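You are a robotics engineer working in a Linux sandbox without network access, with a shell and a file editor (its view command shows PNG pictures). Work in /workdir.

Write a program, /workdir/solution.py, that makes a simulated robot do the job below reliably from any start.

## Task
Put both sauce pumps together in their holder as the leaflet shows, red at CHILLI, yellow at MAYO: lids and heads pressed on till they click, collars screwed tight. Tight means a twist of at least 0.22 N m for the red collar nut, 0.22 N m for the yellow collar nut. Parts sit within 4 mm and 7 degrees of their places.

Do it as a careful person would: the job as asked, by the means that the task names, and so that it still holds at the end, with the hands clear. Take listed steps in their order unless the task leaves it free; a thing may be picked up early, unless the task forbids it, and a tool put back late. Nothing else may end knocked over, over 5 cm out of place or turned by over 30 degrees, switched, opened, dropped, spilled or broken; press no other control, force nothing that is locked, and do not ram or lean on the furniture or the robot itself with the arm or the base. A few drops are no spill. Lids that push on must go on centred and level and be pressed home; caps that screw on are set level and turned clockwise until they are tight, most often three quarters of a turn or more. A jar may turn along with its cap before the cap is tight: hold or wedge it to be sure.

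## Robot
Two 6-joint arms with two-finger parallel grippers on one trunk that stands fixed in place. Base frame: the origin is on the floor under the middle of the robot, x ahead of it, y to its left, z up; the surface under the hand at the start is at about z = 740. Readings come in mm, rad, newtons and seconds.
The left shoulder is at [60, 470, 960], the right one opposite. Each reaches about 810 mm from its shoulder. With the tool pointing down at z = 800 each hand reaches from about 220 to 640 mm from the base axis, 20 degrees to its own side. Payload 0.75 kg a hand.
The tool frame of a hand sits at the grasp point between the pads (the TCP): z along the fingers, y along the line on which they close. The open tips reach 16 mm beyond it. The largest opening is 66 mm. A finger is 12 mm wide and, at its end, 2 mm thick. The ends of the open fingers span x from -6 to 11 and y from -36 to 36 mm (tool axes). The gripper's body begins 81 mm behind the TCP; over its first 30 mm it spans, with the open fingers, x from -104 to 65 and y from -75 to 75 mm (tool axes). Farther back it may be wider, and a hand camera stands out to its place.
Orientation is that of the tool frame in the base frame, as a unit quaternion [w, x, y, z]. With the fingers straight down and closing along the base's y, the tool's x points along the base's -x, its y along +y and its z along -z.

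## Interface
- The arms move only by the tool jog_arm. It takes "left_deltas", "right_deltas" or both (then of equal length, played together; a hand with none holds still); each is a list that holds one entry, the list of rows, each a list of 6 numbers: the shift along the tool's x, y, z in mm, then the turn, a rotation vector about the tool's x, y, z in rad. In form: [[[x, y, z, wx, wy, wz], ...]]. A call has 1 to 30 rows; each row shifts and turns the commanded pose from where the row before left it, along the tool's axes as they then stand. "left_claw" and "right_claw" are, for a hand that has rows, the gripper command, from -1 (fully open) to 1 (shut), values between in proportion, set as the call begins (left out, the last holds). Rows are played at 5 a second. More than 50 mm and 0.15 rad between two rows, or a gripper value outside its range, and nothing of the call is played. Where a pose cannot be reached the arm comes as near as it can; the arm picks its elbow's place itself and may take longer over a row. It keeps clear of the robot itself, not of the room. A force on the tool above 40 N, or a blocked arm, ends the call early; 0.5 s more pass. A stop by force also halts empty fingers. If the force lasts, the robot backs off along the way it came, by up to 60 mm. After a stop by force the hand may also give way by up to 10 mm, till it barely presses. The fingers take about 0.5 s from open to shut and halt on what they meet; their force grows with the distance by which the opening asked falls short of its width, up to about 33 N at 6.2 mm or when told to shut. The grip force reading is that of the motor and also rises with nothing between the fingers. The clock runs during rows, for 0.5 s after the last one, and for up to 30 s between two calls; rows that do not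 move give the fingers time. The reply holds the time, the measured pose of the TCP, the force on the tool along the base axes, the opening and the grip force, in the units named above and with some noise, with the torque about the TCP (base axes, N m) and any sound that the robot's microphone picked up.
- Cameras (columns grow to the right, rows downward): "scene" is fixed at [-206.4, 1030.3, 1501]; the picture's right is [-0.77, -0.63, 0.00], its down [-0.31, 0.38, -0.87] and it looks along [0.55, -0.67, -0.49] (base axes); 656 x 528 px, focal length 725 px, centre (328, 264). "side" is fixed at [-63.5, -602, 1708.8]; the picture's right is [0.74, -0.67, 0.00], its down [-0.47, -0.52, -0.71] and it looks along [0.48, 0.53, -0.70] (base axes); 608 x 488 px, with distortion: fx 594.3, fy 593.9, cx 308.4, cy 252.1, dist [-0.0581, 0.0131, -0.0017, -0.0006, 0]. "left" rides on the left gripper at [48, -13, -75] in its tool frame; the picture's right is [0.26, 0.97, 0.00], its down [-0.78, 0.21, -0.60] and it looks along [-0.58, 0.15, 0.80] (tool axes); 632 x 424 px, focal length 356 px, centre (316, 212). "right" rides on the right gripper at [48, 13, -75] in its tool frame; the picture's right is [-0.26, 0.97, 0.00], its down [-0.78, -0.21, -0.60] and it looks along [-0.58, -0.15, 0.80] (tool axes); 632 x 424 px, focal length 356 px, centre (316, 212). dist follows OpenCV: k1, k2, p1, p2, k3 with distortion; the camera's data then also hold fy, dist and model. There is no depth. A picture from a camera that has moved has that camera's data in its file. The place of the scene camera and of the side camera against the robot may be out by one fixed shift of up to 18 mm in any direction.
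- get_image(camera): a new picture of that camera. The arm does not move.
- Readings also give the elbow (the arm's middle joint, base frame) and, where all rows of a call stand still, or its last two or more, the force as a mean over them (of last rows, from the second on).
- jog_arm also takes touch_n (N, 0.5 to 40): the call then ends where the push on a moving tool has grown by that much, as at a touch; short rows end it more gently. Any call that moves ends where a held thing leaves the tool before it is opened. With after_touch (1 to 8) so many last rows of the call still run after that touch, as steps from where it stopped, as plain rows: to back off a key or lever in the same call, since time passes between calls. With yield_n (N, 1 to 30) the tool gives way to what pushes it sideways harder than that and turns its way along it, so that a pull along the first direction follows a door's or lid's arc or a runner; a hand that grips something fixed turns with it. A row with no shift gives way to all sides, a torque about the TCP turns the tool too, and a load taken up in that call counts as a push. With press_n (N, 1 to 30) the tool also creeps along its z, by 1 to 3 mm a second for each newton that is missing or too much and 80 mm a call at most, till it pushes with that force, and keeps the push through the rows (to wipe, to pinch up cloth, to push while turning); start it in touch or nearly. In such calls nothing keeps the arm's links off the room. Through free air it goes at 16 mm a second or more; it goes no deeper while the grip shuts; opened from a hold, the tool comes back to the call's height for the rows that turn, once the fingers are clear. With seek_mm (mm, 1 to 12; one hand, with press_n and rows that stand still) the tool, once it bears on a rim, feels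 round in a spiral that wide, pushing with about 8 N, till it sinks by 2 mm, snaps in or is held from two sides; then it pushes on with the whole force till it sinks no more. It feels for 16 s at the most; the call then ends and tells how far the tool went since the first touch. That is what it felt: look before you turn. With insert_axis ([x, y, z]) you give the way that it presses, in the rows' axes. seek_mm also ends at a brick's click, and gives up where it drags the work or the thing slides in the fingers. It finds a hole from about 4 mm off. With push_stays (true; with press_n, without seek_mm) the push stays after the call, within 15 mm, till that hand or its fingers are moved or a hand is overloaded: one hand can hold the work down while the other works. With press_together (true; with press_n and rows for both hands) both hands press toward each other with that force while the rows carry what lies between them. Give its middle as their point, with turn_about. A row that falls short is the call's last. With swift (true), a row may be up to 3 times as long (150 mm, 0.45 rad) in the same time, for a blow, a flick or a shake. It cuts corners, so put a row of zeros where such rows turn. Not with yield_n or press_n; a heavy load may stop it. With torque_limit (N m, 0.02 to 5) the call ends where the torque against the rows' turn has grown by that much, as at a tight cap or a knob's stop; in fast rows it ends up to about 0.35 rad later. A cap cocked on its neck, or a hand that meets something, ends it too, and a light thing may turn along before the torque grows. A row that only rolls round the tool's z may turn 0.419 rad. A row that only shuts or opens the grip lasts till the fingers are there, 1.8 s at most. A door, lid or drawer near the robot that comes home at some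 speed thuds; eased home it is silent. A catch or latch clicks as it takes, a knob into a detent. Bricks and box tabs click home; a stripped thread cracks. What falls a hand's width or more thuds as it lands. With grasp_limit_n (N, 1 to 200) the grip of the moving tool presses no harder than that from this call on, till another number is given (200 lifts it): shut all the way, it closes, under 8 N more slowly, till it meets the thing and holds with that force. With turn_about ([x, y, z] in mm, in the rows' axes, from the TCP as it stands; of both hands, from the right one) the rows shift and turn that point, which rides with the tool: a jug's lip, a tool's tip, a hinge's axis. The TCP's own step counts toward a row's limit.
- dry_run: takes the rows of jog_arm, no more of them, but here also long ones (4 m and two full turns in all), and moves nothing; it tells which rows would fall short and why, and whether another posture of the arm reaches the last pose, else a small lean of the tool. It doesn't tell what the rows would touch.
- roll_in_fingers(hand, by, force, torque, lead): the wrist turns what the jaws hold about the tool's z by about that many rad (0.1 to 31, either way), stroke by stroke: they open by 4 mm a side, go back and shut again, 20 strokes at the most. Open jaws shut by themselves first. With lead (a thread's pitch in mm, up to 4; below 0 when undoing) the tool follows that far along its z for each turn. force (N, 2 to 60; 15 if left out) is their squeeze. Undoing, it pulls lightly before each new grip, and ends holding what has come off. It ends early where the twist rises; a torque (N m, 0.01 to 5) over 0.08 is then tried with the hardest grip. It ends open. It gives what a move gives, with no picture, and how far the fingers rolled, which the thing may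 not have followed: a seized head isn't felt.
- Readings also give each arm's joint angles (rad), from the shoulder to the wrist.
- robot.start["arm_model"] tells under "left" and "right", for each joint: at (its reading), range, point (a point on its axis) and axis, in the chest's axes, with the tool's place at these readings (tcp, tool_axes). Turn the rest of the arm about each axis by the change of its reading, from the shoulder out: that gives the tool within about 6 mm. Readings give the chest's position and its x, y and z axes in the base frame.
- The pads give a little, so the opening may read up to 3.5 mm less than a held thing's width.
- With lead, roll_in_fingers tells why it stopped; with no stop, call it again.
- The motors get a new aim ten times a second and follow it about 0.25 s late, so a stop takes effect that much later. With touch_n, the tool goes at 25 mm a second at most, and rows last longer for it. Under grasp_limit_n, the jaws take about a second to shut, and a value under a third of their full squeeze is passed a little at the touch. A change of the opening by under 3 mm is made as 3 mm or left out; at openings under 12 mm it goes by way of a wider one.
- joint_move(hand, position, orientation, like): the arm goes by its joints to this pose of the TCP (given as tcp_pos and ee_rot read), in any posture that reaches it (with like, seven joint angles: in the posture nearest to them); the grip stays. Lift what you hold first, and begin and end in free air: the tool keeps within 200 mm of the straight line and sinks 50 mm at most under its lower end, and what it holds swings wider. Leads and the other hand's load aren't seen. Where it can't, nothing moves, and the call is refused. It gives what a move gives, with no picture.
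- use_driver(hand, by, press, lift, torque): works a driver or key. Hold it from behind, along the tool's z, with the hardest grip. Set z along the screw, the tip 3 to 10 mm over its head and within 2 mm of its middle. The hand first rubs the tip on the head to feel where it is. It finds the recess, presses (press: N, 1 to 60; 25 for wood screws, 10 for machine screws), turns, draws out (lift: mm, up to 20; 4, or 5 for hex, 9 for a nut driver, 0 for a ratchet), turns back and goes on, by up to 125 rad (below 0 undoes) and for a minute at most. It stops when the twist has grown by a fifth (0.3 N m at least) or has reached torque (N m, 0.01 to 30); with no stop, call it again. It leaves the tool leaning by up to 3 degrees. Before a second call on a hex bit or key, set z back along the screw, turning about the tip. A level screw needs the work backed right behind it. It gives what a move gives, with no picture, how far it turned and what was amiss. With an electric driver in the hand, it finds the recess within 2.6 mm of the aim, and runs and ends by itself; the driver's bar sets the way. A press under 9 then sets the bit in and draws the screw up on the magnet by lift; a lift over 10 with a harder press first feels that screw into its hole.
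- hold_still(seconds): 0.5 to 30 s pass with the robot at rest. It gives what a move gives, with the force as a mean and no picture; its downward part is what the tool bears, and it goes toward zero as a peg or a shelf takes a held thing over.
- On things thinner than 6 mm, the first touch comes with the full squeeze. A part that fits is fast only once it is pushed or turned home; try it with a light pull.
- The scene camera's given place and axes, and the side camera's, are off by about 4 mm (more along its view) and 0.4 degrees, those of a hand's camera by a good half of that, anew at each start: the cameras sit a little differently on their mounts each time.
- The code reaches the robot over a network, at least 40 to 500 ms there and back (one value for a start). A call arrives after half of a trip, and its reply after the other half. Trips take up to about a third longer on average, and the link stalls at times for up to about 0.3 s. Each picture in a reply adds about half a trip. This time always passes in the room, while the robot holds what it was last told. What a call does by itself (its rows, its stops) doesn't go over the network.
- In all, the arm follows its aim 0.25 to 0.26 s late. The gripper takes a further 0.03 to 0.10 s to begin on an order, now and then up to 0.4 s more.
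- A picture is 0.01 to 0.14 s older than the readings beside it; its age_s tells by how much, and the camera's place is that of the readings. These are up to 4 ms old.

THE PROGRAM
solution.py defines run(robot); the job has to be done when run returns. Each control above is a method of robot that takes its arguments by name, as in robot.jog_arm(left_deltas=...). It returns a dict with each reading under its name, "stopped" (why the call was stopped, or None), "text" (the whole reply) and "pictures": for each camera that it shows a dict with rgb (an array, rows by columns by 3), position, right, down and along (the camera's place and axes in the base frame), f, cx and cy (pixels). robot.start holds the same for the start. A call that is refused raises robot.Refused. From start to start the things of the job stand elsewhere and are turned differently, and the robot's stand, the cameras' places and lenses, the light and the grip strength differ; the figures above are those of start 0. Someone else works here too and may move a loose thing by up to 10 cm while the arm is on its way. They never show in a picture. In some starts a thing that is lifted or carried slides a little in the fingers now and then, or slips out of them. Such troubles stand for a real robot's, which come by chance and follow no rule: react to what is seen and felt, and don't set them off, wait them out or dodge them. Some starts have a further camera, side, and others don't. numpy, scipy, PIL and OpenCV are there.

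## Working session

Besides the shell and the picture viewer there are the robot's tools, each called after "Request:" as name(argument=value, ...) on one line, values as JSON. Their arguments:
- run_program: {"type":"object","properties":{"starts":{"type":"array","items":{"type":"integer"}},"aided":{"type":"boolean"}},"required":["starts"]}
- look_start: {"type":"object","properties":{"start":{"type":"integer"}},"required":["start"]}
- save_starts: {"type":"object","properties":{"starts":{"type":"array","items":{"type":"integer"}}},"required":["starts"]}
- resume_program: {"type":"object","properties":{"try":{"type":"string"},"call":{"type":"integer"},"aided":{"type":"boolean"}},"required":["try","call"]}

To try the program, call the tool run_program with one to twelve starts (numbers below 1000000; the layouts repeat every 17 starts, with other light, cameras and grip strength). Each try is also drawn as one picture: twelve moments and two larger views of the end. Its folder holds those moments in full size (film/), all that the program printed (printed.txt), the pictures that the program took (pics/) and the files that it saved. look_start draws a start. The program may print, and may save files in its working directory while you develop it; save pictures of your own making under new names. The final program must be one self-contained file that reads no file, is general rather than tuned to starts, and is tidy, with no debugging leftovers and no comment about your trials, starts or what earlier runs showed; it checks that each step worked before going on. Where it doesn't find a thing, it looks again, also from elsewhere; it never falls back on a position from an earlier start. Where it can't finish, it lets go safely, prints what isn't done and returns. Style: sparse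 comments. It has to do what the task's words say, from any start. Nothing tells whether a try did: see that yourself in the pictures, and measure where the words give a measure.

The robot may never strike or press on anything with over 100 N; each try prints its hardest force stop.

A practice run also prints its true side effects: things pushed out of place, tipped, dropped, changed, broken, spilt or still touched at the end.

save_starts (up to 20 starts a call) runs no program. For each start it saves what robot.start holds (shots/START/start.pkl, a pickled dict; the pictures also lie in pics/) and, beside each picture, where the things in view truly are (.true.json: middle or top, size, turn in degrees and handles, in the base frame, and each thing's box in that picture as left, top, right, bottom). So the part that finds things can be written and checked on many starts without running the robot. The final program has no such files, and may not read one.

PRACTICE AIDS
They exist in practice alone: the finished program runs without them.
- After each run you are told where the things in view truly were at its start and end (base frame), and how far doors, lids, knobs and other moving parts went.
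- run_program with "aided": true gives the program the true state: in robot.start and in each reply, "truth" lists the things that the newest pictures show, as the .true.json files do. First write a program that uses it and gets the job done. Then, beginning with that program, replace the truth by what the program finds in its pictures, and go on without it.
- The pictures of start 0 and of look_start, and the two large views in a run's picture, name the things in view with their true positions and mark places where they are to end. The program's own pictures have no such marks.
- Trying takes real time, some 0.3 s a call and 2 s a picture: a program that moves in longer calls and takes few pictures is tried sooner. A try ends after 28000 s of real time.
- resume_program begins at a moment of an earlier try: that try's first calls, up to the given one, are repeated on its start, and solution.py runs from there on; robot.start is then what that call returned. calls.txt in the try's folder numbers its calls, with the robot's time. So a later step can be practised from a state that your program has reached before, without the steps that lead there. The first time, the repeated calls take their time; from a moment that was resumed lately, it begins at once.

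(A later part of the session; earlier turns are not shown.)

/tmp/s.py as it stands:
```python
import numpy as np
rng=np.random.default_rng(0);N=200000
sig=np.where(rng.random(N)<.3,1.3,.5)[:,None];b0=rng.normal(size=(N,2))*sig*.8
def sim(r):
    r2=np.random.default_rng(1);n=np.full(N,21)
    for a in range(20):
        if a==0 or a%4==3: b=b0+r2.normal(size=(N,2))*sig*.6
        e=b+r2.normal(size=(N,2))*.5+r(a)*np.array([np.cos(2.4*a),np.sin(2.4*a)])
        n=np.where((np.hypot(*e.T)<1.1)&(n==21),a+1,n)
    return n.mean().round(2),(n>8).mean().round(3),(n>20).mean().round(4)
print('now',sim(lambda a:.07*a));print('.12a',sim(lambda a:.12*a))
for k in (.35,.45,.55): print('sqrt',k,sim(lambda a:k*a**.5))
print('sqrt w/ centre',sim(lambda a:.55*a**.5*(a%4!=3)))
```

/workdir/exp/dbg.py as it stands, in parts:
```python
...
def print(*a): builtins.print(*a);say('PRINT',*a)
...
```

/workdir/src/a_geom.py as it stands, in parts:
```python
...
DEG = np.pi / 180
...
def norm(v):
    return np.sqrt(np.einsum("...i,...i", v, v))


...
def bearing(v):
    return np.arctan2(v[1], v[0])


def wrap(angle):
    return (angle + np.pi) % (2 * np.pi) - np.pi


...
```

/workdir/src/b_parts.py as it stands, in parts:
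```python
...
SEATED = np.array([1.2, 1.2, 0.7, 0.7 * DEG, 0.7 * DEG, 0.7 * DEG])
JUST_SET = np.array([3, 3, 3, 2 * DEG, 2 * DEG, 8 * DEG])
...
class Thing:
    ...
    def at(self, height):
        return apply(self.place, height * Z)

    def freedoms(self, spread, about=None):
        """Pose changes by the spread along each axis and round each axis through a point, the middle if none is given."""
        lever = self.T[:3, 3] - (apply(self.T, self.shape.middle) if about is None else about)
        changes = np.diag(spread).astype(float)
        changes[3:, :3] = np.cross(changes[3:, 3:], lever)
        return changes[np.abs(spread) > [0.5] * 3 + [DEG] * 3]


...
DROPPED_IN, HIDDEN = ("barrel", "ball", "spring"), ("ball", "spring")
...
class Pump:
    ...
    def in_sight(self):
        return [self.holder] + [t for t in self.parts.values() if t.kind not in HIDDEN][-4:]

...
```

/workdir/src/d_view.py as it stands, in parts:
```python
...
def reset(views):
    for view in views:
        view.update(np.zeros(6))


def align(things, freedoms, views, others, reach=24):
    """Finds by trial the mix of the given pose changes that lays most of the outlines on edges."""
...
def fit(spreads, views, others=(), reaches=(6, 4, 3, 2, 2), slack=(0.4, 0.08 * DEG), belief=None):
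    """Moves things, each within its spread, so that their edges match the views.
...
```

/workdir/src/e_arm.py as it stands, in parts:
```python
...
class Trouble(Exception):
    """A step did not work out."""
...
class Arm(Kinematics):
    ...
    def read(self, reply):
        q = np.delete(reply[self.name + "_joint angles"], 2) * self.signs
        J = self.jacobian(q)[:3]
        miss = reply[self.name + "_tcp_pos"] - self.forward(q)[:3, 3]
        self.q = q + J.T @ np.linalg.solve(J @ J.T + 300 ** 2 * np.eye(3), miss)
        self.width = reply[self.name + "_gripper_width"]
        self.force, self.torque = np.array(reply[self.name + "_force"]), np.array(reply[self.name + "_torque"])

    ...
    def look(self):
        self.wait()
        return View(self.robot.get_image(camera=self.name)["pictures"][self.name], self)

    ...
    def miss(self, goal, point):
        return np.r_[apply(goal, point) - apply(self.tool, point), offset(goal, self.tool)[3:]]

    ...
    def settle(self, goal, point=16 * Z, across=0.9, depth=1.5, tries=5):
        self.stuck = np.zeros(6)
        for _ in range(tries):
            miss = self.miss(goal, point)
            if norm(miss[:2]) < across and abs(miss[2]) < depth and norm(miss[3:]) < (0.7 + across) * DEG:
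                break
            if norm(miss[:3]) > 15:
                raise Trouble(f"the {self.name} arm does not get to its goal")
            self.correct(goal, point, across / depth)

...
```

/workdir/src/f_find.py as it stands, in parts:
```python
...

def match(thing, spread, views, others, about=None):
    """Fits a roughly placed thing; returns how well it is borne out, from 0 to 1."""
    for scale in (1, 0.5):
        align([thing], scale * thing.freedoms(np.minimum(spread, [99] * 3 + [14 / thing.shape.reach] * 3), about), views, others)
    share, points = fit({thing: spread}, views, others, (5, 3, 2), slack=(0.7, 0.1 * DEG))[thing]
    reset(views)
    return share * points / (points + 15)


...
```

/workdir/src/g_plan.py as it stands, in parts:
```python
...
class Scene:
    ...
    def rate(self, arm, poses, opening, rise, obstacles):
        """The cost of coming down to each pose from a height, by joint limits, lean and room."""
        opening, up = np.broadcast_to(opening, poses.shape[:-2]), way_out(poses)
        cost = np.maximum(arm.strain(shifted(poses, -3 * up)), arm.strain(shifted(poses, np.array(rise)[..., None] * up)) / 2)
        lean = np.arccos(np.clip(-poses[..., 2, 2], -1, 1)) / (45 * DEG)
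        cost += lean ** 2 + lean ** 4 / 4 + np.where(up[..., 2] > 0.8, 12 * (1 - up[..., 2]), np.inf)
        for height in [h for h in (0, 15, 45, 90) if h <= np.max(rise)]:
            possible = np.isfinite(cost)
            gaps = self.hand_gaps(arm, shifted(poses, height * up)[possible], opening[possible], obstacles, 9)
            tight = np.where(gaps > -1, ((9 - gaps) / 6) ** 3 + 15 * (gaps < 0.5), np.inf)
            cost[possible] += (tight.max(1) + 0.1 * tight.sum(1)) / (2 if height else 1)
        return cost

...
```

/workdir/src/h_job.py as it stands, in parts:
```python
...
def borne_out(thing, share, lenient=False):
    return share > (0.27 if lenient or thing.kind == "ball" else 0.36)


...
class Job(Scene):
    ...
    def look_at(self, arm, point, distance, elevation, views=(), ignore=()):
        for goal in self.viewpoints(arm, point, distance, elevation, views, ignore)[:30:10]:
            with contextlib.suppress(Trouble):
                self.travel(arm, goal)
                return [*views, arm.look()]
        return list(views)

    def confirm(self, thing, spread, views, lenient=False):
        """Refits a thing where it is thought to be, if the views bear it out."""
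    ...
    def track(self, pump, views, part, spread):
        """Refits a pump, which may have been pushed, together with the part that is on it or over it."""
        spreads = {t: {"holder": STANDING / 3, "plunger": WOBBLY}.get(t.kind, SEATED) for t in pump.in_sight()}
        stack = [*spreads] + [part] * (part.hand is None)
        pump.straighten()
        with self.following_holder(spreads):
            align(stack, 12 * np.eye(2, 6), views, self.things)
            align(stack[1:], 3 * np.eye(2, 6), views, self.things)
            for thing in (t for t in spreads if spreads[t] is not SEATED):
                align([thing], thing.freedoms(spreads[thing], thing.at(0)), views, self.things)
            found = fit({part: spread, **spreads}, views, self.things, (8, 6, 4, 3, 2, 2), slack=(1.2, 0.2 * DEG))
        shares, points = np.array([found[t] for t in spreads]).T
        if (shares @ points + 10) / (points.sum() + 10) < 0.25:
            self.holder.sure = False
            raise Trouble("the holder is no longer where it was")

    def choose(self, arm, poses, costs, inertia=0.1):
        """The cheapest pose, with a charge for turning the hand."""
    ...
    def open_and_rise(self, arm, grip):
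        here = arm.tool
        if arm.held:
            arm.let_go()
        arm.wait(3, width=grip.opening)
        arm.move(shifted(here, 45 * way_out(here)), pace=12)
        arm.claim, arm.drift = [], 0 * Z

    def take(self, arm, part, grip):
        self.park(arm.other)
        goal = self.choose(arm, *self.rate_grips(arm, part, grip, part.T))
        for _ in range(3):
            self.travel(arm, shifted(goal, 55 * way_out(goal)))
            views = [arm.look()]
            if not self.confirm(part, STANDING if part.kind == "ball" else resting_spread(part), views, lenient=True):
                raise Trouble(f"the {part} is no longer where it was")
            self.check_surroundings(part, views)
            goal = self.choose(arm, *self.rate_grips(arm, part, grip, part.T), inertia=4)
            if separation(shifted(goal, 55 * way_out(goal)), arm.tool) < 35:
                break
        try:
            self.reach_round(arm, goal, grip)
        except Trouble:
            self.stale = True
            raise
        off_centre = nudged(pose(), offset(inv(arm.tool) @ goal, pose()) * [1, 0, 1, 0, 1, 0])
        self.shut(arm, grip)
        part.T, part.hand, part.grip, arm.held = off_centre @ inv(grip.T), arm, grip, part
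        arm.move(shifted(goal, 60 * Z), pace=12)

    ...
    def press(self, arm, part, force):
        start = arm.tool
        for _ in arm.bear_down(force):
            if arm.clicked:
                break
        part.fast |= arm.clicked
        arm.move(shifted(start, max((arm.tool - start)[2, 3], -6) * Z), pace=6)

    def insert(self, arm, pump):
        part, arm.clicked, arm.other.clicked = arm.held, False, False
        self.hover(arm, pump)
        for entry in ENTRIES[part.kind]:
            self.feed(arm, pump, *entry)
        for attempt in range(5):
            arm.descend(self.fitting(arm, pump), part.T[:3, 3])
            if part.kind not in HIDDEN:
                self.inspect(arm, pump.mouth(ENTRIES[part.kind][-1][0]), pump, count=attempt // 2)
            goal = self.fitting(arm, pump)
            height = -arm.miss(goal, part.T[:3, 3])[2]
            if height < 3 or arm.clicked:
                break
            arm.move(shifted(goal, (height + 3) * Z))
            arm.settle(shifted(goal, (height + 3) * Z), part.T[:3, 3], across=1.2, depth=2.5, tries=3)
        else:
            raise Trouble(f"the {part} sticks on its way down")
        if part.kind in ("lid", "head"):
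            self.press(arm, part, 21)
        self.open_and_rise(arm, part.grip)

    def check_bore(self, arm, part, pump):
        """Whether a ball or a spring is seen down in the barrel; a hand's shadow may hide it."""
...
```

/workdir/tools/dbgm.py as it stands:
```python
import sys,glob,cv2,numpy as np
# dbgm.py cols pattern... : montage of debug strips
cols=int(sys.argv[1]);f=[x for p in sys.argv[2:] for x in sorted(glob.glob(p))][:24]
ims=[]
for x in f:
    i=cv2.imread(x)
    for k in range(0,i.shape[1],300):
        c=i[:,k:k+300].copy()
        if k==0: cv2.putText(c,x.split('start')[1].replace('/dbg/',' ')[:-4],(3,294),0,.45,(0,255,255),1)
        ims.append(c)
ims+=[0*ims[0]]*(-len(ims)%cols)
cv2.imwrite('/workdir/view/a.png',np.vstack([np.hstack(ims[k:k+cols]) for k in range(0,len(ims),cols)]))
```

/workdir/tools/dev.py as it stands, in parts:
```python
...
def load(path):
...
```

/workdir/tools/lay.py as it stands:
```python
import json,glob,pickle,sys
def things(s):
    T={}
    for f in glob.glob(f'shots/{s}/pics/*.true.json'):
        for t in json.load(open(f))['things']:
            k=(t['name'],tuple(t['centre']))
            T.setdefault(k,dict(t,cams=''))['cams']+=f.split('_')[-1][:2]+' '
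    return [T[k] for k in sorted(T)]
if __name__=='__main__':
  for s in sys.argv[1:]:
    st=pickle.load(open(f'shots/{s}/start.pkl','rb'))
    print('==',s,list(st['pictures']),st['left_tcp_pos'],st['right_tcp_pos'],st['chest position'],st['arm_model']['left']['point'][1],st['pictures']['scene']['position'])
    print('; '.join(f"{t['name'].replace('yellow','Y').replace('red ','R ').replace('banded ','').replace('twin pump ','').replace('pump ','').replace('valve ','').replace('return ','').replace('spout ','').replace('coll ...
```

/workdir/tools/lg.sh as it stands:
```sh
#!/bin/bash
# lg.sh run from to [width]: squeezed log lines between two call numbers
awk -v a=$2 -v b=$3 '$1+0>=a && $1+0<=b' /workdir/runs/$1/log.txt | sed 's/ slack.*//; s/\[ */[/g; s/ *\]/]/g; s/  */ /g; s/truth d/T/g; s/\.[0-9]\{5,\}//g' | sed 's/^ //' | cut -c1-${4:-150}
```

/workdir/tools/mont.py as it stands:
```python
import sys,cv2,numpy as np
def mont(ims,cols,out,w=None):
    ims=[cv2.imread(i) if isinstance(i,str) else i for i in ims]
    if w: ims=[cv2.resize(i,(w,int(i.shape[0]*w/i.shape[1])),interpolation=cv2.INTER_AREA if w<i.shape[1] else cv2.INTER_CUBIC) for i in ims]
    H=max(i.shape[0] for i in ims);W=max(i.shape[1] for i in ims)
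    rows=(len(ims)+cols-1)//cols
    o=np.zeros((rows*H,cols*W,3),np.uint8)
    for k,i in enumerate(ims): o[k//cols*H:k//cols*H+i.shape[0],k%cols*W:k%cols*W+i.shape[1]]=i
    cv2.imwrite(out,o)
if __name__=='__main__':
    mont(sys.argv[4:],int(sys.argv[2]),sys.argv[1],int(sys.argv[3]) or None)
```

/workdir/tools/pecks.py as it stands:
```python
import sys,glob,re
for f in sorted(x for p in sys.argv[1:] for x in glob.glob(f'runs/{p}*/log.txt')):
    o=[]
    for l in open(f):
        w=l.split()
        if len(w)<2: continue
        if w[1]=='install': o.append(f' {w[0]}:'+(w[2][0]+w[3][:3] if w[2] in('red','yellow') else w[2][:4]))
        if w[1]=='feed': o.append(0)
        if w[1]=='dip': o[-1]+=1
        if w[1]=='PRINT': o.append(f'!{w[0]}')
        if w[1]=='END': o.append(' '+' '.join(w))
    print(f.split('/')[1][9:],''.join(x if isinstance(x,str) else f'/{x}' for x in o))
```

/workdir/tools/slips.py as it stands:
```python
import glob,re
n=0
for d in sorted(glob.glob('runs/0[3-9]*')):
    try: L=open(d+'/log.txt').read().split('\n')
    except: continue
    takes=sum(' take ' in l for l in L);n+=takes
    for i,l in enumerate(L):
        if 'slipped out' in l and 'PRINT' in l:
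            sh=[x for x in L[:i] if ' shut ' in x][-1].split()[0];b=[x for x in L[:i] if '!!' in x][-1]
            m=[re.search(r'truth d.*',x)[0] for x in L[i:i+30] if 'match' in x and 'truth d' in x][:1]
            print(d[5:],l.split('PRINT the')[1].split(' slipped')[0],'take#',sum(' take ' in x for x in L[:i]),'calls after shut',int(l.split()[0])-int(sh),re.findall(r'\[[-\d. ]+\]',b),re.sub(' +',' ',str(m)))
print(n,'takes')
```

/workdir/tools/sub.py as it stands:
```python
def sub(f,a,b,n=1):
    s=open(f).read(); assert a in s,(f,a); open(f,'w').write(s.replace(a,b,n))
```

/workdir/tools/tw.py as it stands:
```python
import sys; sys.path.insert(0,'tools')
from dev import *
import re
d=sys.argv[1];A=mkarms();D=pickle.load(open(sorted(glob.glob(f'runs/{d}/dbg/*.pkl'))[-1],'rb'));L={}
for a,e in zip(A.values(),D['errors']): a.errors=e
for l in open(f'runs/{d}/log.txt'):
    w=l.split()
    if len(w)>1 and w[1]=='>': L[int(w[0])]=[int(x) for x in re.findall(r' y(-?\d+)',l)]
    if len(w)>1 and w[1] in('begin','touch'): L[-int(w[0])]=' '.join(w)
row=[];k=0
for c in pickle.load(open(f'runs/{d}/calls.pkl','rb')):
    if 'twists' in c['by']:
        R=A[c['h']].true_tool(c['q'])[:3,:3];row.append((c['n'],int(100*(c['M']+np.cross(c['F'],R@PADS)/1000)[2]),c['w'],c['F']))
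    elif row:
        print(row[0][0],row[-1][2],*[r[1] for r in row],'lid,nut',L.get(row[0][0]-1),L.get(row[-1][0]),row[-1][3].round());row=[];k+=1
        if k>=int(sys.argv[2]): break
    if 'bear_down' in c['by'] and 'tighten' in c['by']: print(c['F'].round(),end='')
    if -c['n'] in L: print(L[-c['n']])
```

```bash
cd /workdir && sed -i "s/sh=\[x for x in L\[:i\] if ' shut ' in x\]/sh=(['0']+[x for x in L[:i] if ' shut ' in x])/; s/b=\[x for x in L\[:i\] if '!!' in x\]/b=(['']+[x for x in L[:i] if '!!' in x])/" tools/slips.py && python3 tools/slips.py | cut -c1-170
```

```text
031_start11  spring take# 10 calls after shut 857 ['[516.8 218.9 976.4]'] ['truth d[ 18.7 -7.2 -175.4] y110 t0']
031_start12  red jar take# 1 calls after shut 99 ['[625.1 407.8 903.7]'] ['truth d[ -3. -0.3 -51.4] y-89 t0']
035_start5  yellow jar take# 2 calls after shut 24 ['[ 454.6 -143.3  873.2]'] ['truth d[12.8 -1.1 7.9] y-82 t0']
035_start9  yellow lid take# 4 calls after shut 3 ['[646.4 296.  936.3]'] ['truth d[32.8 -3.6 -0.6] y-103 t0']
045_start205  barrel take# 8 calls after shut 2 ['[321.9  57.4 826.2]'] ['truth d[-19. 50.7 -0.6] y-3 t86']
045_start211  yellow jar take# 3 calls after shut 2 ['[ 645.9 -364.4  912.6]'] ['truth d[ -5.8 -41.2 5.7] y-93 t10']
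048_start211  ball take# 9 calls after shut 3 ['[ 494.9 -143.1  970.7]'] ['truth d[ 84. 155.7 -82. ] y-126 t143']
048_start219  red nut take# 15 calls after shut 4 ['[491.6 242.3 971.7]'] ['truth d[-42.8 147.9 5.5] y121 t180']
549 takes
```

```bash
cd /workdir && sed -i "s/if 'bear_down' in c\['by'\] and 'tighten' in c\['by'\]/if 'lean' in c['by']/" tools/tw.py && python3 tools/tw.py 048_start214 12 | cut -c1-170; for r in 209 214 217 218 220; do echo $r $(grep " tighten \| screw \|PRINT" runs/048_start$r/log.txt | awk '{print $1,$2}' | tr '\n' ' '); done | cut -c1-500
```

```text
986 begin red nut (9) left -130 lean 16
1076 begin red nut (13) left -150 lean 16
1126 begin red nut (11) left -140 lean 16
1170 begin red nut (11) left -140 lean 16
1218 begin red nut (9) left -150 lean 16
1263 begin red nut (16) left -150 lean 16
1311 begin red nut (9) left -150 lean 16
1353 begin red nut (14) left -140 lean 16
1397 begin red nut (12) left -140 lean 16
1442 begin red nut (14) left -150 lean 16
1487 begin red nut (17) left -140 lean 16
1537 begin red nut (18) left -140 lean 16
1586 begin red nut (16) left -140 lean 16
1632 begin red nut (13) left -140 lean 16
1676 begin red nut (18) left -150 lean 16
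1720 begin red nut (15) left -140 lean 16
1775 begin red nut (20) left -140 lean 16
1832 begin red nut (20) left -140 lean 16
1879 begin red nut (20) left -150 lean 16
1930 begin red nut (20) left -140 lean 16
1985 begin red nut (18) left -140 lean 15
2023 touch (15) right lean 57
[ 2.  4. 15.]2031 begin red nut (7) left -30 lean 8
2032 65.9 3 0 4 0 0 3 1 -3 0 0 3 lid,nut [50, -100] [51, -100] [-4.  4. -2.]
[-0.  8. 25.]2047 49.3 5 38 40 43 50 lid,nut [51, -100] [47, -107] [ 2. -1.  8.]
[ 0.  1. 15.]2141 begin yellow nut (12) left -90 lean 24
2253 touch (12) right lean 41
[-0.  1. 15.]2261 begin yellow nut (7) left -30 lean 24
2262 66.0 -2 2 2 0 3 3 5 5 4 4 1 lid,nut [-149, -49] [-150, -49] [-4.  3.  0.]
[-9. -5. 27.]2277 49.5 23 32 36 21 18 30 47 53 65 lid,nut [-150, -50] [-149, -58] [-3.  3.  6.]
[ 2.  2. 14.]2421 begin red head (6) left -10 lean 16
2446 begin red head (8) left 4 lean 16
2535 begin yellow head (7) left -20 lean 24
2555 touch (10) left lean 25
2585 begin yellow head (11) left -3 lean 23
209 496 PRINT 1115 screw 1239 tighten 1365 screw 1452 tighten 1711 PRINT 1711 PRINT
214 973 screw 1059 screw 1111 screw 1155 screw 1205 screw 1243 screw 1298 screw 1335 screw 1374 PRINT 1381 screw 1424 screw 1466 screw 1515 screw 1566 screw 1615 screw 1654 screw 1701 screw 1744 PRINT 1751 screw 1808 screw 1855 screw 1906 screw 1963 screw 2008 tighten 2125 screw 2241 tighten 2602 PRINT 2602 PRINT
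217 874 PRINT 1068 screw 1154 tighten 1364 screw 1465 tighten 1746 PRINT 1746 PRINT
218 614 PRINT 1049 screw 1156 screw 1216 tighten 1362 tighten 1479 screw 1613 tighten 1912 PRINT 1912 PRINT
220 869 PRINT 995 screw 1123 tighten 1247 screw 1348 tighten 1582 PRINT 1582 PRINT
```

```bash
cd /workdir && tools/lg.sh 048_start214 945 1060 150 | grep -v "^[0-9]* fit \|settle\|around\|back_off\|confirm \|fit_part\|shut" | head -24; tools/lg.sh 048_start214 1060 2010 190 | grep "check_seat\|^[0-9]* nut T" | awk '/nut T/{s=$0;sub(/\| holder.*/,"",s);l=$0;sub(/.*\| lid/,"",l);sub(/\|.*/,"",l);next}{print s,l,$8,$9,$10,$11,$12}' | cut -c1-130
```

```text
946 match red nut 0.74 d[-0.3 0.4 -0.6 -0.1 0.1 0.3] T[1.9 -2.8 -2.1] y-71 t0
946 match red nut 0.84 d[0. 0. -0. 0. 0. -0.] T[2.9 -2.9 -1.6] y-71 t0
946 nut T0 T[3. -2.1 -1.2] y-71 t0 | holder T0 T[4.1 -2.6 -0.1] y-113 t0 | jar T0 T[3. -2.6 0.] y-89 t0 | lid T0 T[2.8 -1.8 -0.2] y72 t0 | barrel T0 T
946 inspect left (13) lean 16
946 feed left plunger 0 4 
948 dip 944 (1) -5.1 F[-3.8 2.1 -1.3] T[3.3 -2.6 -1.] y-72 t1
949 descend (1) [1.4 -0.3 0.3] F[4.4 -3.8 0.1] T[3.3 -2. -0.9] y-72 t0
949 feed left plunger 17.5 0.8 
952 dip 944 (1) -2.2 F[-1. 0.8 0.2] T[3.3 -1.9 -0.4] y-72 t1
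953 descend (1) [0.3 0.1 2.] F[1. -1.7 0.2] T[3.2 -2.7 -0.7] y-72 t0
953 feed left barrel 0 0.8 
959 dip 882 (1) -0.7 F[0.2 -0.5 0.9] T[2.7 -2.5 -0.7] y-72 t0
960 descend (1) [-0.2 0.1 -0.6] F[-0.3 0.8 5.1] T[2.5 -2.2 -0.6] y-71 t0
960 descend (0) [-0.2 0.1 -0.6] F[-0.3 0.8 5.1] T[2.5 -2.2 -0.6] y-71 t0
964 match red nut 0.81 d[-0. -0. -0.1 -0.3 0.5 0.] T[2. -1.6 -1.7] y-71 t0
964 match red nut 0.82 d[0. 0. -0. -0. -0. 0.] T[2.4 -2.6 -1.2] y-71 t0
964 nut T0 T[2.2 -2. 0.2] y-71 t0 | holder T0 T[3.2 -2.6 -0.1] y-113 t0 | jar T0 T[1.7 -3.4 -0.1] y-89 t0 | lid T0 T[2.4 -2.6 -0.5] y72 t0 | barrel T0
964 inspect left (4) lean 16
966 fasten left red nut 
973 match red nut 0.60 d[-0.1 0.4 0.7 0. 0.4 0.6] T[2.2 -2.5 -0.5] y-71 t0
973 nut T1 T[1.9 -2.2 0.2] y-71 t0 | holder T0 T[2.8 -2.5 -0.1] y-113 t0 | jar T0 T[2.7 -2.8 -0.3] y-89 t0 | lid T1 T[2.2 -2.5 -0.1] y72 t0 | barrel T
973 match red nut 0.82 d[-0. 0.2 2.1 0. -0.3 -0.7] T[2. -2.4 -1.9] y-71 t0
973 check_seat left red nut (7) True [-0.3 -0.3 10.9 0.8 0.1 49.7]
973 screw red nut 3.2 
1111 nut T1 T[1.7 -1.2 0.] y110 t0   T1 T[2. -0.9 -0.2] y-103 t0  [0.2 1.2 1.8 0.6 -0.4
1155 nut T1 T[3.6 0.5 -3.2] y53 t0   T1 T[3.4 -0. 0.5] y-160 t0  [1.3 1.5 3. 0.9 -0.4
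1205 nut T1 T[2.7 -0.5 0.1] y-145 t0   T1 T[3.1 -0.3 -0.1] y2 t0  [0.6 1.7 1.8 0.6 -0.5
1243 nut T1 T[1.7 -0.6 -0.] y-83 t0   T1 T[2.2 -0.3 -0.2] y65 t0  [0.2 1.8 2. 0.8 -0.5
1298 nut T1 T[1.7 -1.5 0.] y-168 t0   T1 T[2. -1.2 -0.2] y-20 t0  [0.4 0.8 1.7 0.8 -0.5
1335 nut T1 T[2.1 -1.5 0.] y-104 t0   T1 T[2.4 -1.3 -0.2] y44 t0  [-0.2 0.5 1.8 0.9 -0.4
1381 nut T1 T[2.4 -2.9 -0.2] y-158 t0   T1 T[2.7 -2.8 -0.4] y-10 t0  [0.1 -0.6 1.9 0.9 -0.4
1424 nut T1 T[2. -1.9 0.] y145 t0   T1 T[2.3 -1.7 -0.2] y-66 t0  [0.5 0.1 1.9 1. -0.4
1466 nut T1 T[2. -1.1 -0.6] y-156 t0   T1 T[2.3 -1. -0.3] y-7 t0  [0.2 2.2 1.9 0.6 -0.7
1515 nut T1 T[2.1 -0.4 -0.1] y147 t0   T1 T[2.5 -0. -0.3] y-64 t0  [0.2 2.4 1.9 0.9 -0.5
1566 nut T1 T[2.7 -1.6 -0.1] y90 t0   T1 T[3. -1.4 -0.3] y-121 t0  [0.8 0.3 1.9 0.7 -0.6
1615 nut T0 T[2.9 -1.5 0.2] y36 t0   T1 T[3.4 -1.4 -0.1] y-174 t0  [1. -0.4 1.6 0.3 -0.4
1654 nut T1 T[1.9 -2. 0.1] y120 t0   T1 T[2.2 -1.9 -0.2] y-90 t0  [0.7 0.1 1.6 0.8 -0.4
1701 nut T1 T[2.4 -1.1 -0.1] y-177 t0   T1 T[2.9 -0.9 -0.2] y-28 t0  [0.3 1.5 2. 0.7 -0.7
1751 nut T1 T[2.5 -2.5 -0.] y128 t0   T1 T[2.9 -2.2 -0.2] y-82 t0  [0.7 0.1 1.7 0.9 -0.7
1808 nut T0 T[2.6 -1.9 0.2] y76 t0   T1 T[3. -1.7 -0.1] y-134 t0  [0.3 0.3 1.7 0.3 -0.4
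1855 nut T1 T[1.7 -1.9 0.] y160 t0   T1 T[2. -1.9 -0.3] y-50 t0  [-0.1 -0.2 1.7 0.7 -0.5
1906 nut T1 T[2.4 -2. 0.] y-135 t0   T1 T[2.8 -1.9 -0.3] y16 t0  [-0.3 -0.2 1.8 0.5 -0.6
1963 nut T1 T[2.6 -2.1 0.2] y175 t0   T1 T[2.9 -2.1 -0.2] y-35 t0  [0.2 -0.8 1.6 0.3 -0.5
2008 nut T0 T[2.5 -2.3 1.2] y-100 t0   T1 T[2.4 -3.3 -0.4] y50 t0  [-0.1 -0.9 0.3 0.1 -0.1
```

```bash
cd /workdir && for r in 217 218; do n=$(grep "fasten .* red head" runs/048_start$r/log.txt | head -1 | awk '{print $1}'); m=$(grep "install head" runs/048_start$r/log.txt | tail -1 | awk '{print $1}'); tools/lg.sh 048_start$r $n $m 100 | grep -v "settle\|around\|back_off\|confirm \|fit_part\|reach_round\| > " ; done; tools/lg.sh 048_start218 600 615 200 | grep -v "match\|fit\|T\[.*|"
```

```text
1596 fasten left red head 
1601 match red head 0.68 d[0.2 2.1 -0.5 -0.4 -0.7 -0.5] T[-0.1 -3.2 0.9] y-98 t2
1601 fit head 0.76/240 d[0.3 1.9 -0.3 -0.5 -0.5 -0.5] | holder 0.88/26 d[-0. -0.3 -0. -0. -0. 0.] | 
1601 head T2 T[-0.3 -2.9 0.6] y-98 t2 | holder T0 T[-1.6 -2.7 -0.] y-87 t0 | lid T0 T[-2.6 -1.7 -0.1
1601 match red head 0.71 d[-0. 0.2 -0.4 0.2 -0.1 -0.] T[-0.2 -3.1 1.1] y-98 t2
1601 check_seat left red head (5) True [3.2 -6.3 -0.4 -0.7 -1.4 -10.8]
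1601 aim_spout red head 0 
1607 match red head 0.55 d[-0.1 -0. -0. 0. 0. 0.] T[-0.1 -3.1 1.1] y-98 t2
1615 begin red head (11) left 11 lean 32
1616 shut left (1) 32.2
1625 match red head 0.70 d[0.1 0.6 -0.5 0.9 -0.1 2.8] T[-1.1 -1.8 1.6] y-88 t2
1625 fit head 0.76/221 d[0.9 0.9 0.3 1. -0.2 2.2] | holder 0.00/0 d[-0.1 -0.3 0. 0. 0. 0.] | lid 0.9
1625 head T2 T[-1.8 -2.3 0.9] y-88 t2 | holder T0 T[-1.5 -2.3 -0.] y-87 t0 | lid T0 T[-1.4 -1.5 0.] 
1625 match red head 0.70 d[-0.7 -0.1 -0.7 0.1 0.1 0.4] T[-1.1 -2. 1.6] y-88 t2
1625 check_seat left red head (6) True [-1.3 -2.9 -0.9 0.5 -1.7 2.6]
1625 aim_spout red head -0 
1631 match red head 0.60 d[-0.5 -0. 0. -0. 0. -0.] T[-0.6 -2. 1.6] y-88 t2
1633 begin red head (5) left -3 lean 32
1634 shut left (1) 31.9
1643 match red head 0.71 d[0.1 0.4 0.2 0.1 -0. -1.4] T[-0.7 -2.8 1.4] y-91 t2
1643 fit head 0.76/217 d[0.5 0.6 0.8 0.2 -0.1 -1.9] | holder 0.00/0 d[-0.2 -0.3 0. 0. 0. 0.] | lid 0
1643 head T2 T[-1. -3.1 0.8] y-91 t2 | holder T0 T[-1.4 -2. -0.] y-87 t0 | lid T0 T[-1.1 -1.3 -0.1] 
1643 match red head 0.71 d[-0.4 -0. -0.6 0.1 0. 0.4] T[-0.7 -2.9 1.4] y-91 t2
1643 check_seat left red head (6) True [-0.4 -1.4 -0.6 0.7 -1.7 -1.5]
1643 install head [t=2751]
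1643 take right yellow head 
1745 fasten left red head 
1755 match red head 0.60 d[-1.6 1.9 0.3 0.7 0.3 8.4] T[-2.9 5.5 0.2] y-44 t2
1755 fit head 0.64/255 d[-1.9 1.5 0.2 0.3 0.4 9.4] | holder 0.90/33 d[0.5 0.3 0. 0. 0. -0.] | lid 0.
1755 head T1 T[-2.9 6.1 0.1] y-44 t2 | holder T0 T[-1.9 3.9 0.2] y-5 t0 | lid T0 T[-1. 3.7 0.1] y115
1755 match red head 0.69 d[0.3 0.1 -0.9 -0.2 -0. 0.5] T[-3.4 6. 1.] y-44 t2
1755 check_seat left red head (10) True [1.2 -1.6 -0.1 -1.2 -0.8 -30.2]
1755 aim_spout red head 0 
1764 match red head 0.46 d[0.3 0.3 -0. 0. -0. -0.] T[-3.7 5.7 1.] y-44 t2
1766 begin red head (6) left 30 lean 8
1767 shut left (1) 31.7
1776 match red head 0.53 d[-1.3 1. 0.7 -0.5 0.8 0.9] T[-3.6 3.1 -0.9] y-11 t2
1776 fit head 0.62/301 d[-0.9 0.9 0.9 -0.5 0.2 0.1] | holder 0.87/45 d[-0.2 1. 0. 0. 0. -0.4] | lid 
1776 head T2 T[-3.5 3.2 -1.] y-11 t2 | holder T0 T[-1.7 2.9 0.2] y-5 t0 | lid T0 T[-1.2 3.1 -0.] y11
1776 match red head 0.60 d[-0.1 -0.1 -0.4 -0.1 -0.5 -0.] T[-3.3 3.2 -0.6] y-11 t2
1776 check_seat left red head (6) True [1.3 -6.1 0.3 -1.5 -1.3 0.4]
1776 install head [t=2568]
1776 take right yellow head 
601 around
601 confirm ball (0) True
601 take right ball 
609 confirm ball (0) True
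609 around
611 settle (1) [1.1 -0.3 1.7 0.2 -0. -0.4]
613 !! right jog_arm stopped in row 1 (right hand): the force on the tool passed its limit at 40 N (the readings are from after the stop); the commanded pose is now the measured one [] [401. -374.4 76
614 PRINT stopped in row 1 (right hand): the force on the tool passed its limit at 40 N (the readings are from after the stop); the commanded pose is now the measured one; trying again
614 back_off 
```

```bash
cd /workdir && python3 tools/dbgm.py 2 'runs/048_start218/dbg/1755_check*.jpg' 'runs/048_start218/dbg/1776_check*.jpg' 'runs/048_start217/dbg/1625_check*.jpg' 'runs/048_start217/dbg/1643_check*.jpg'
```

```text
(no output)
```

View /workdir/view/a.png

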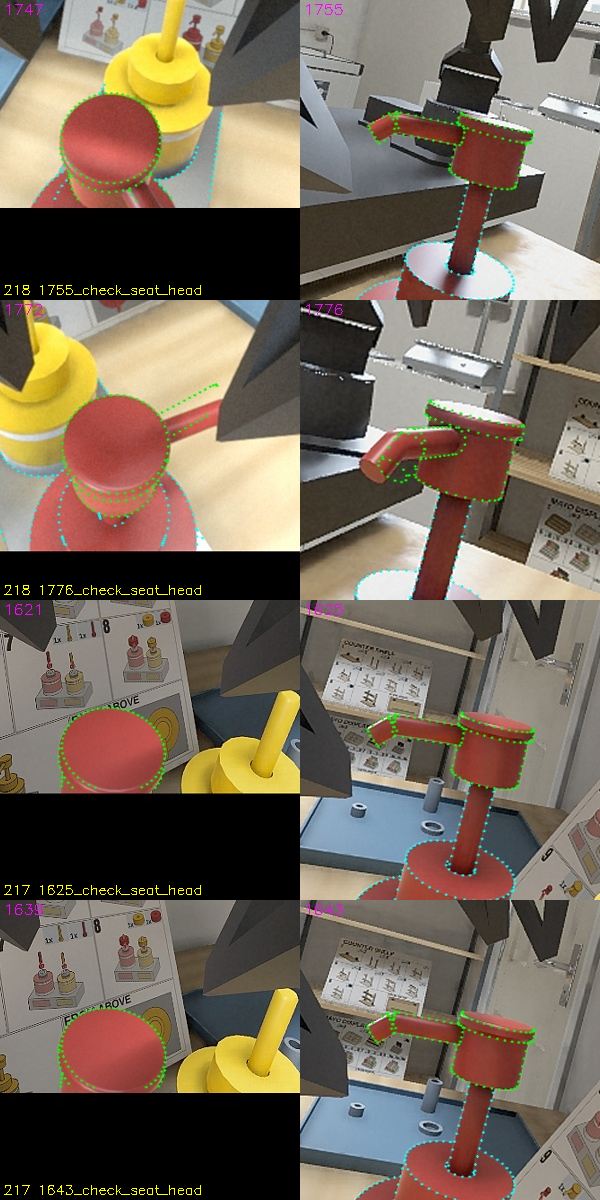

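```bash
cd /workdir && cat tools/cl.py | head -12; python3 tools/cl.py 048_start218 607 617 | cut -c1-200; tools/lg.sh 048_start218 609 614 300 | grep "match\|!!" | cut -c1-60,150-; tools/lg.sh 048_start218 615 760 140 | grep "match\|settle\|reach\|shut\|take" | head
```

```text
import sys; sys.path.insert(0,'tools')
from dev import *
np.set_printoptions(precision=1)
d,a0,b0=sys.argv[1],int(sys.argv[2]),int(sys.argv[3]);A=mkarms();D=pickle.load(open(sorted(glob.glob(f'runs/{d}/dbg/*.pkl'))[-1],'rb'))
for a,e in zip(A.values(),D['errors']): a.errors=e
for c in pickle.load(open(f'runs/{d}/calls.pkl','rb')):
    if a0<=c['n']<=b0:
        a=A[c['h']];T=a.true_tool(c['q']);print(c['n'],c['h'][0],'>'.join(x for x in c['by'][-4:] if x not in('play','follow')),apply(T,16*Z).round(),c['F'].round(),(c['M']*100).round(),c['w'],(c['aim']-c['q'])/DEG)
607 r take>travel>move [ 398. -376.  798.] [ 2.  0. -2.] [-4.  4.  1.] 65.8 [ 0.2 -1.6  0.2 -0.1 -0.2 -0.1]
608 r take>look>look>wait [ 398. -376.  798.] [ 2.  1. -2.] [-3.  2. -2.] 65.8 [ 0.2 -1.5  0.1 -0.3 -0.2  0.1]
610 r take>reach_round>move [ 398. -376.  764.] [ 1. -0.  1.] [2. 4. 3.] 33.8 [ 0.  -0.5  0.2  0.1 -0.3  0.5]
611 r take>reach_round>settle>correct [ 398. -377.  764.] [-0.  0.  0.] [-3. -5.  3.] 33.8 [ 0.  -0.5  0.1 -0.1 -0.2  0.7]
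612 r take>reach_round>move [ 403. -375.  754.] [-9. -2. 24.] [ 31. -19.   7.] 33.3 [-0.   1.3  0.  -0.4 -0.6  0.6]
613 r take>reach_round>settle>correct [ 405. -374.  754.] [-3. -1.  7.] [ 14. -11.   3.] 33.7 [-0.   2.4  0.1 -0.7 -0.6  0.5]
614 r settle>correct>halt [ 405. -374.  755.] [-0. -0. -0.] [-3.  7. -5.] 33.8 [-0.   0.1 -0.  -0.1  0.2  0.1]
615 r install>back_off>back_off>wait [ 406. -375.  755.] [ 0.  0. -0.] [ 4.  1. -1.] 45.9 [-0.  -0.8 -0.3  0.8  0.  -0.8]
616 r back_off>back_off>move [ 406. -374.  791.] [-0.  0. -3.] [ 0. -6.  0.] 45.8 [-0.  -1.3 -0.7 -0.4 -0.1  0.4]
617 l run>run>install>take_stock [ 328.  481. 1026.] [ 0.  1. -0.] [ 3. -6. -1.] 66.0 [-0.  0. -0.  0. -0.  0.]
609 match ball 0.37 d[0.8 -0.4 -0. 0. 0. -0.2] T[2.1 3. -0.2
613 !! right jog_arm stopped in row 1 (right hand): the forcded pose is now the measured one [] [401. -374.4 769.7] 33.7
616 take_stock 
721 match ball 0.67 d[0.1 -0.3 0.2 0. 0. 0.8] T[2.1 2.1 -0.] y145 t0
721 take right ball 
727 match ball 0.50 d[-0.4 -0.6 -0. 0. 0. 0.6] T[2.5 2.7 0.] y145 t0
728 settle (0) [0.8 0.1 0.5 0.2 0.1 -0.]
734 settle (5) [-1.1 -0.8 -0.9 -0.2 1. 0.3]
734 reach_round right (7) lean 13 miss [-1. -0.8 -0.8]
735 shut right (1) 12.2
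756 match ball 0.43 d[0.1 0. 0.1 0. 0. -0.] T[-0.7 3.8 0.4] y-14 t48
756 match ball 0.41 d[0. -0. 0. -0. 0. 0.] T[-0.7 3.8 0.4] y-14 t48
```

```bash
cd /workdir && for r in runs/048* runs/045*; do echo ${r:14} $(grep " dip .* (1) " $r/log.txt | awk '{print $5}' | sort -n | awk '{a[NR]=$1}END{print a[1],a[int(NR/4)],a[int(NR/2)],a[int(3*NR/4)],"n",NR}') $(grep " dip " $r/log.txt | wc -l); done; python3 tools/pecks.py 048 | cut -c1-200
```

```text
209 -5.2 -3.5 -2.0 0.2 n 16 35
211 -7.6 -7.6 -5.3 -1.2 n 5 8
213 -6.4 -6.0 -0.8 0.6 n 8 10
214 -5.1 -2.9 -1.0 0.4 n 21 36
217 -6.0 -3.5 -1.6 -1.3 n 22 36
218 -7.7 -3.2 -1.0 0.1 n 21 31
219 -6.4 -1.8 0.7 5.7 n 38 161
220 -6.7 -4.0 -1.9 -0.4 n 16 28
205 -5.1 -4.1 -0.9 -0.3 n 19 30
207 -7.5 -3.7 -2.2 -0.8 n 17 36
208 -7.6 -2.4 -1.1 -0.3 n 23 27
209 -5.4 -2.7 -1.4 0.2 n 13 28
211 n 0 1
212 -10.3 -4.3 -2.6 -0.3 n 17 32
209  0:jar/1 134:jar/1 186:lid/4 289:lid/1 378:barr/1/1 488:barr!496/1/1 626:ball/1 684:ball/1 740:spri/2 788:spri/1 835:plun/1 876:plun/8 1037:nut/1/1/3 1307:nut/1/1/1 1523:head/1 1608:head/1!1711!17
211  0:jar/1 171:jar/1 231:lid/1 288:lid/1 345:barr/1/1 453:barr/1/1 505:ball!536!557!593!620!723!734!747!760!864!875 875 END t=1440 cpu=185 mem=292
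213  0:jar/2 148:jar/1 201:lid/1 262:lid/1 352:barr/1/1 408:barr/1/1 466:ball/1!562!691!707!733!961!982!1003!1024!1141!1287 1287 END t=1937 cpu=175 mem=292
214  0:jar/2 157:jar/1 212:lid/1 306:lid/1 375:barr/1/1 432:barr/1/2 494:ball/1 556:ball/1 620:spri/5 723:spri/1 771:plun/1 855:plun/2 914:nut/1/1/1!1374!1744 2064:nut/1/1/1 2299:head/7 2458:head/2!26
217  0:jar/1 138:jar/3 201:lid/1 258:lid/1 317:barr/1/1 437:barr/1/1 556:ball/1 611:ball/1 676:spri/12 825:spri/1 870:plun!874/1 928:plun/1 1009:nut/1/1/1 1293:nut/1/1/2 1545:head/1 1643:head/1!1746!1
218  0:jar/1 140:jar/1 186:lid/2 258:lid/1 313:barr/1/2 421:barr/1/2 526:ball/1 585:ball!614/1 771:spri/3 829:spri/3 887:plun/1 943:plun/2 994:nut/1/1/1 1419:nut/1/1/1 1694:head/1 1776:head/2!1912!191
219  0:jar/1 145:jar/2 204:lid/1 261:lid/3 341:barr/1/1 391:barr/1/1 505:ball/1 564:ball/1 626:spri/1 668:spri/1 712:plun/1 792:plun/1 838:nut!857/1/1/20!1143/1/1/20!1349/1/1/20!1598/1/1/20!1851/1/1/2
220  0:jar/1 167:jar/1 218:lid/1 286:lid/2 359:barr/1/1 477:barr/1/1 533:ball/1 589:ball/1 652:spri/3 711:spri/1 754:plun/2 812:plun/1 862:nut!869/1/1/1 1177:nut/1/1/2 1410:head/2 1514:head/1!1582!158
```

```bash
cd /workdir && for x in "209 496" "217 874" "220 869"; do set -- $x; tools/lg.sh 048_start$1 $2 $(($2+25)) 110 | grep "match\|best"; done; tools/lg.sh 048_start217 676 825 150 | grep "spring T\|dip" | cut -c1-100 | head -20
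```

```text
496 match barrel 0.19 d[-1.8 -1.8 -0.6 0.6 -0.8 -0.1] T[17.3 -5.9 -2.7] y149 t80
514 best (0) barrel [531.8 -343. 765.2] [-46. -5.]
514 match barrel 0.55 d[-3.4 -0.5 -0.4 1.6 2.5 -8.3] T[11. -1.4 -1.5] y149 t80
514 match barrel 0.82 d[-0. 0. -0. 0. 0. -0.] T[9.2 -0.1 -0.2] y149 t80
514 match barrel 0.82 d[0. -0. 0. -0.1 -0.1 -0.] T[9.2 -0. -0.2] y149 t80
520 match barrel 0.67 d[0.2 -0.8 0.2 0.5 -0.2 0.1] T[9.2 0.8 -1.] y149 t80
874 match red plunger 0.05 d[0.2 -0.7 0. 0. 0. 0.] T[-2.7 -8.6 -0.5] y-16 t0
887 best (0) red plunger [549. -350.2 786.3] [-55. -5.]
887 match red plunger 0.80 d[-0.5 -4.6 -0. -0.1 -0. 2.4] T[-2. -4.7 -0.5] y-16 t0
887 match red plunger 0.82 d[0. -0. 0. -0.1 -0. -0.1] T[-2. -4.8 -0.3] y-16 t0
887 match red plunger 0.82 d[0. -0. 0. -0.1 -0. -0.6] T[-2. -4.8 -0.3] y-16 t0
892 match red plunger 0.44 d[-2.3 0.6 0. -0. -0. -1.9] T[0.3 -5.4 -0.3] y-16 t0
892 match red plunger 0.44 d[-0.8 0.4 1.5 -0.7 -0. -0.] T[1.1 -6.2 -1.8] y-16 t0
869 match red nut 0.11 d[-0. 7.5 -0. 0. 0. -1.8] T[42. -25.4 -0.1] y-95 t0
887 match red nut 0.12 d[0.3 3.3 0. -0. 0. -0.2] T[41.6 -21.1 -0.2] y-95 t0
887 best (0) red nut [556.5 431.7 759.5] [-38. -5.]
703 spring T0 T[-0.3 -4.7 -0.] y3 t0 | holder T0 T[-1.7 -3.5 -0.1] y-87 t0 | jar T0 T[-0.8 -4.3 0.] 
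710 dip 882 (1) 5.8 F[-1. 2.9 0.3] T[-0.3 -4.7 0.5] y4 t1
718 dip 882 (2) 4.6 F[-0.9 0.2 1.3] T[-0.9 -4. -0.2] y3 t0
722 dip 882 (2) 4.4 F[-4.6 5. 2.8] T[-0.6 -4.2 -0.] y4 t1
734 spring T3 T[-0.3 -3.8 -0.2] y3 t2 | holder T0 T[-1.4 -3.5 -0.1] y-87 t0 | jar T0 T[-0.6 -4.3 0.1
739 dip 882 (2) 4.4 F[-3.9 4. 1.8] T[-0.3 -4.6 -0.] y4 t0
743 dip 882 (1) 5.7 F[-2.5 2.8 0.4] T[-0.4 -4.6 0.7] y4 t1
747 dip 882 (2) 4.5 F[-3.1 2.1 2.5] T[-0.2 -3.8 -0.2] y4 t1
752 dip 882 (2) 4.2 F[-1.1 0.4 6.3] T[-1.4 -4.3 0.1] y3 t1
765 spring T1 T[0.6 -4.8 0.4] y3 t1 | holder T0 T[-1.2 -3.9 -0.1] y-87 t0 | jar T0 T[-0.6 -4.7 0.1] 
769 dip 882 (2) 4.1 F[-1.6 0.8 5.9] T[-0.3 -5.2 0.1] y3 t1
774 dip 882 (2) 4.5 F[0.9 -1. 1.2] T[-0.1 -4.6 0.8] y3 t1
782 dip 882 (2) 4.1 F[0.2 0.8 1.6] T[-0.2 -4.7 0.1] y3 t1
791 dip 882 (2) 4.4 F[-3.4 4.2 0.] T[0.1 -5.2 -0.1] y3 t1
804 spring T2 T[-0. -4.3 -0.2] y3 t2 | holder T0 T[-1.4 -3.4 -0.1] y-87 t0 | jar T0 T[-0.7 -3.9 -0.]
813 dip 882 (4) -0.8 F[-2.7 1.8 0.] T[-0.5 -4.4 0.1] y3 t2
825 spring T0 T[-0.6 -3.9 0.] y7 t0 | holder T0 T[-2.9 -2.3 -0.1] y-87 t0 | jar T0 T[-0.7 -3. 0.] y-
```

```bash
cd /workdir && cat > /tmp/e.py <<'E'
import sys; sys.path.insert(0,'tools')
from sub import sub
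H,F,A,G,V,B=['src/%s.py'%n for n in ('h_job','f_find','e_arm','g_plan','d_view','b_parts')]
sub(G,'np.where(gaps > -1, ((9 - gaps) / 6) ** 3 + 15 * (gaps < 0.5), np.inf)','np.where(gaps > -3, ((9 - gaps) / 6) ** 3 + 15 * (gaps < 0.5) * (1.5 - gaps), np.inf)')
sub(A,'if norm(miss[:3]) > 15:','if norm(miss[:3]) > 15 or norm(self.force) > 24:')
sub(H,'''        """Refits a pump, which may have been pushed, together with the part that is on it or over it."""''','''        """Refits a pump, which may have been pushed, with the part on it or over it; returns how well that is borne out."""''')
sub(H,'''            raise Trouble("the holder is no longer where it was")
''','''            raise Trouble("the holder is no longer where it was")
        return support(*found[part])
''')
sub(F,'''def match(thing, spread, views, others, about=None):''','''def support(share, points):
    return share * points / (points + 15)


def match(thing, spread, views, others, about=None):''')
sub(F,'''    share, points = fit({thing: spread}, views, others, (5, 3, 2), slack=(0.7, 0.1 * DEG))[thing]
    reset(views)
    return share * points / (points + 15)''','''    found = fit({thing: spread}, views, others, (5, 3, 2), slack=(0.7, 0.1 * DEG))
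    reset(views)
    return support(*found[thing])''')
sub(H,'''        views = [arm.look()]
        for _ in range(3):
            views = self.look_at(arm.other, part.at(part.shape.high[2] - 10), 160 + part.shape.reach, 10 * DEG, views, [part, *pump.in_sight()])
            self.confirm(part, JUST_SET, views)
            self.track(pump, views, part, JUST_SET)
            if self.confirm(part, JUST_SET, views) and part.tilt''','''        views = self.look_at(arm, part.middle, 190, 65 * DEG, ignore=[part]) if part.kind == "head" else [arm.look()]
        for _ in range(3):
            views = self.look_at(arm.other, part.at(part.shape.high[2] - 10), 160 + part.shape.reach, 10 * DEG, views, [part, *pump.in_sight()])
            self.confirm(part, JUST_SET, views)
            if part.kind == "head":
                align([part], part.freedoms(np.r_[0 * Z, 15 * DEG * Z], part.at(0)), views, self.things)
            if borne_out(part, self.track(pump, views, part, JUST_SET)) and part.tilt''')
sub(H,'''            self.press(arm, part, 21)
        self.open_and_rise(arm, part.grip)''','''            self.press(arm, part, 21)
        if part.kind in DROPPED_IN and height < -1:
            arm.settle(goal, part.T[:3, 3], across=2, depth=1.2, tries=3)
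        self.open_and_rise(arm, part.grip._replace(opening=18) if part.kind == "ball" else part.grip)''')
E
python3 /tmp/e.py; cat > /tmp/h.py <<'E'
exec(open('tools/dev.py').read())
for f in sorted(glob.glob('runs/04[58]*/dbg/*check_seat_head.pkl')):
    V,K,ts,D=load(f);h=ts[0];tr=[x for x in D['truth'] if x['name']==h.colour+' spout head'];ho=[x for x in D['truth'] if 'holder' in x['name']]
    if not tr or not ho: continue
    e=lambda:wrap(bearing(h.T[:3,0])-bearing(ts[1].T[:3,0])-(tr[0]['yaw']-ho[0]['yaw'])*DEG)/DEG
    a=e();align([h],h.freedoms(np.r_[0*Z,15*DEG*Z],h.at(0)),V,K);b=e()
    fit({h:JUST_SET,**{t:SEATED for t in ts[1:]}},V,K,(8,6,4,3,2,2),slack=(1.2,.2*DEG));print(f'{a:.0f}>{b:.0f}>{e():.0f}',end='  ')
E
python3 /tmp/h.py
```

```text
-0>-1>-0  0>-1>0  0>1>0  -1>-1>-1  1>1>0  0>0>0  -1>-1>-1  0>-0>0  2>2>1  1>-1>1  0>-1>1  4>5>5  1>-1>1  -0>-2>0  0>-1>0  3>5>3  2>7>3  8>7>9  6>-3>-1  -1>-1>-1  
```

```bash
cd /workdir && cat runs/04[458]*/log.txt | awk '/ locate ball/{l=1} / take /{l=0} l&&/match ball/{print $4}' | sort -n | tr '\n' ' '; sed -n 110,279p src/a_geom.py | grep -n "class \|def \|self.hull\|self.skin" | cut -c1-170
```

```text
0.00 0.00 0.05 0.13 0.14 0.15 0.17 0.19 0.26 0.28 0.28 0.29 0.29 0.29 0.30 0.31 0.32 0.35 0.39 0.45 0.46 0.46 0.49 0.50 0.51 0.51 0.51 0.51 0.51 0.52 0.53 0.53 0.54 0.55 0.55 0.57 0.58 0.60 0.60 0.60 0.62 0.62 0.62 0.62 0.62 0.64 0.65 0.65 0.67 0.67 0.68 0.69 0.69 0.71 0.71 0.71 0.72 0.72 0.74 0.75 0.76 2:def grid(*axes):
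6:def line_points(a, b, step):
11:def circle_points(r, z, step):
16:def joined(pairs):
20:class Lathe:
23:    def __init__(self, profile, rims=None):
37:        self.hull = np.concatenate([circle_points(r, z, 12)[0] for r, z in rims])
39:        self.skin = np.concatenate([self.hull] + [circle_points(r, z, 20)[0] for r, z in walls])
41:    def edges(self, eye, step):
51:    def hit(self, eye, rays):
69:    def distance(self, P):
77:class Box:
78:    def __init__(self, low, high):
82:        self.hull = np.r_[self.corners, self.edges(None, 40)[0]]
84:    def edges(self, eye, step):
87:    def hit(self, eye, rays):
92:    def distance(self, P):
97:class Sphere:
100:    def __init__(self, radius):
102:        self.hull = self.skin = radius * unit(grid(*[(-1, 0, 1)] * 3))
104:    def edges(self, eye, step):
112:    def hit(self, eye, rays):
117:    def distance(self, P):
121:class Shape:
124:    def __init__(self, *solids):
126:        self.hull = np.concatenate([apply(T, s.hull) for s, T in self.solids])
127:        self.low, self.high = self.hull.min(0), self.hull.max(0)
130:    def edges(self, eye, step):
139:    def hit(self, eye, rays):
142:    def distance(self, P):
146:class Bored(Shape):
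149:    def hit(self, eye, rays):
161:    def distance(self, P):
169:def tube(inner, outer, foot, top):
```

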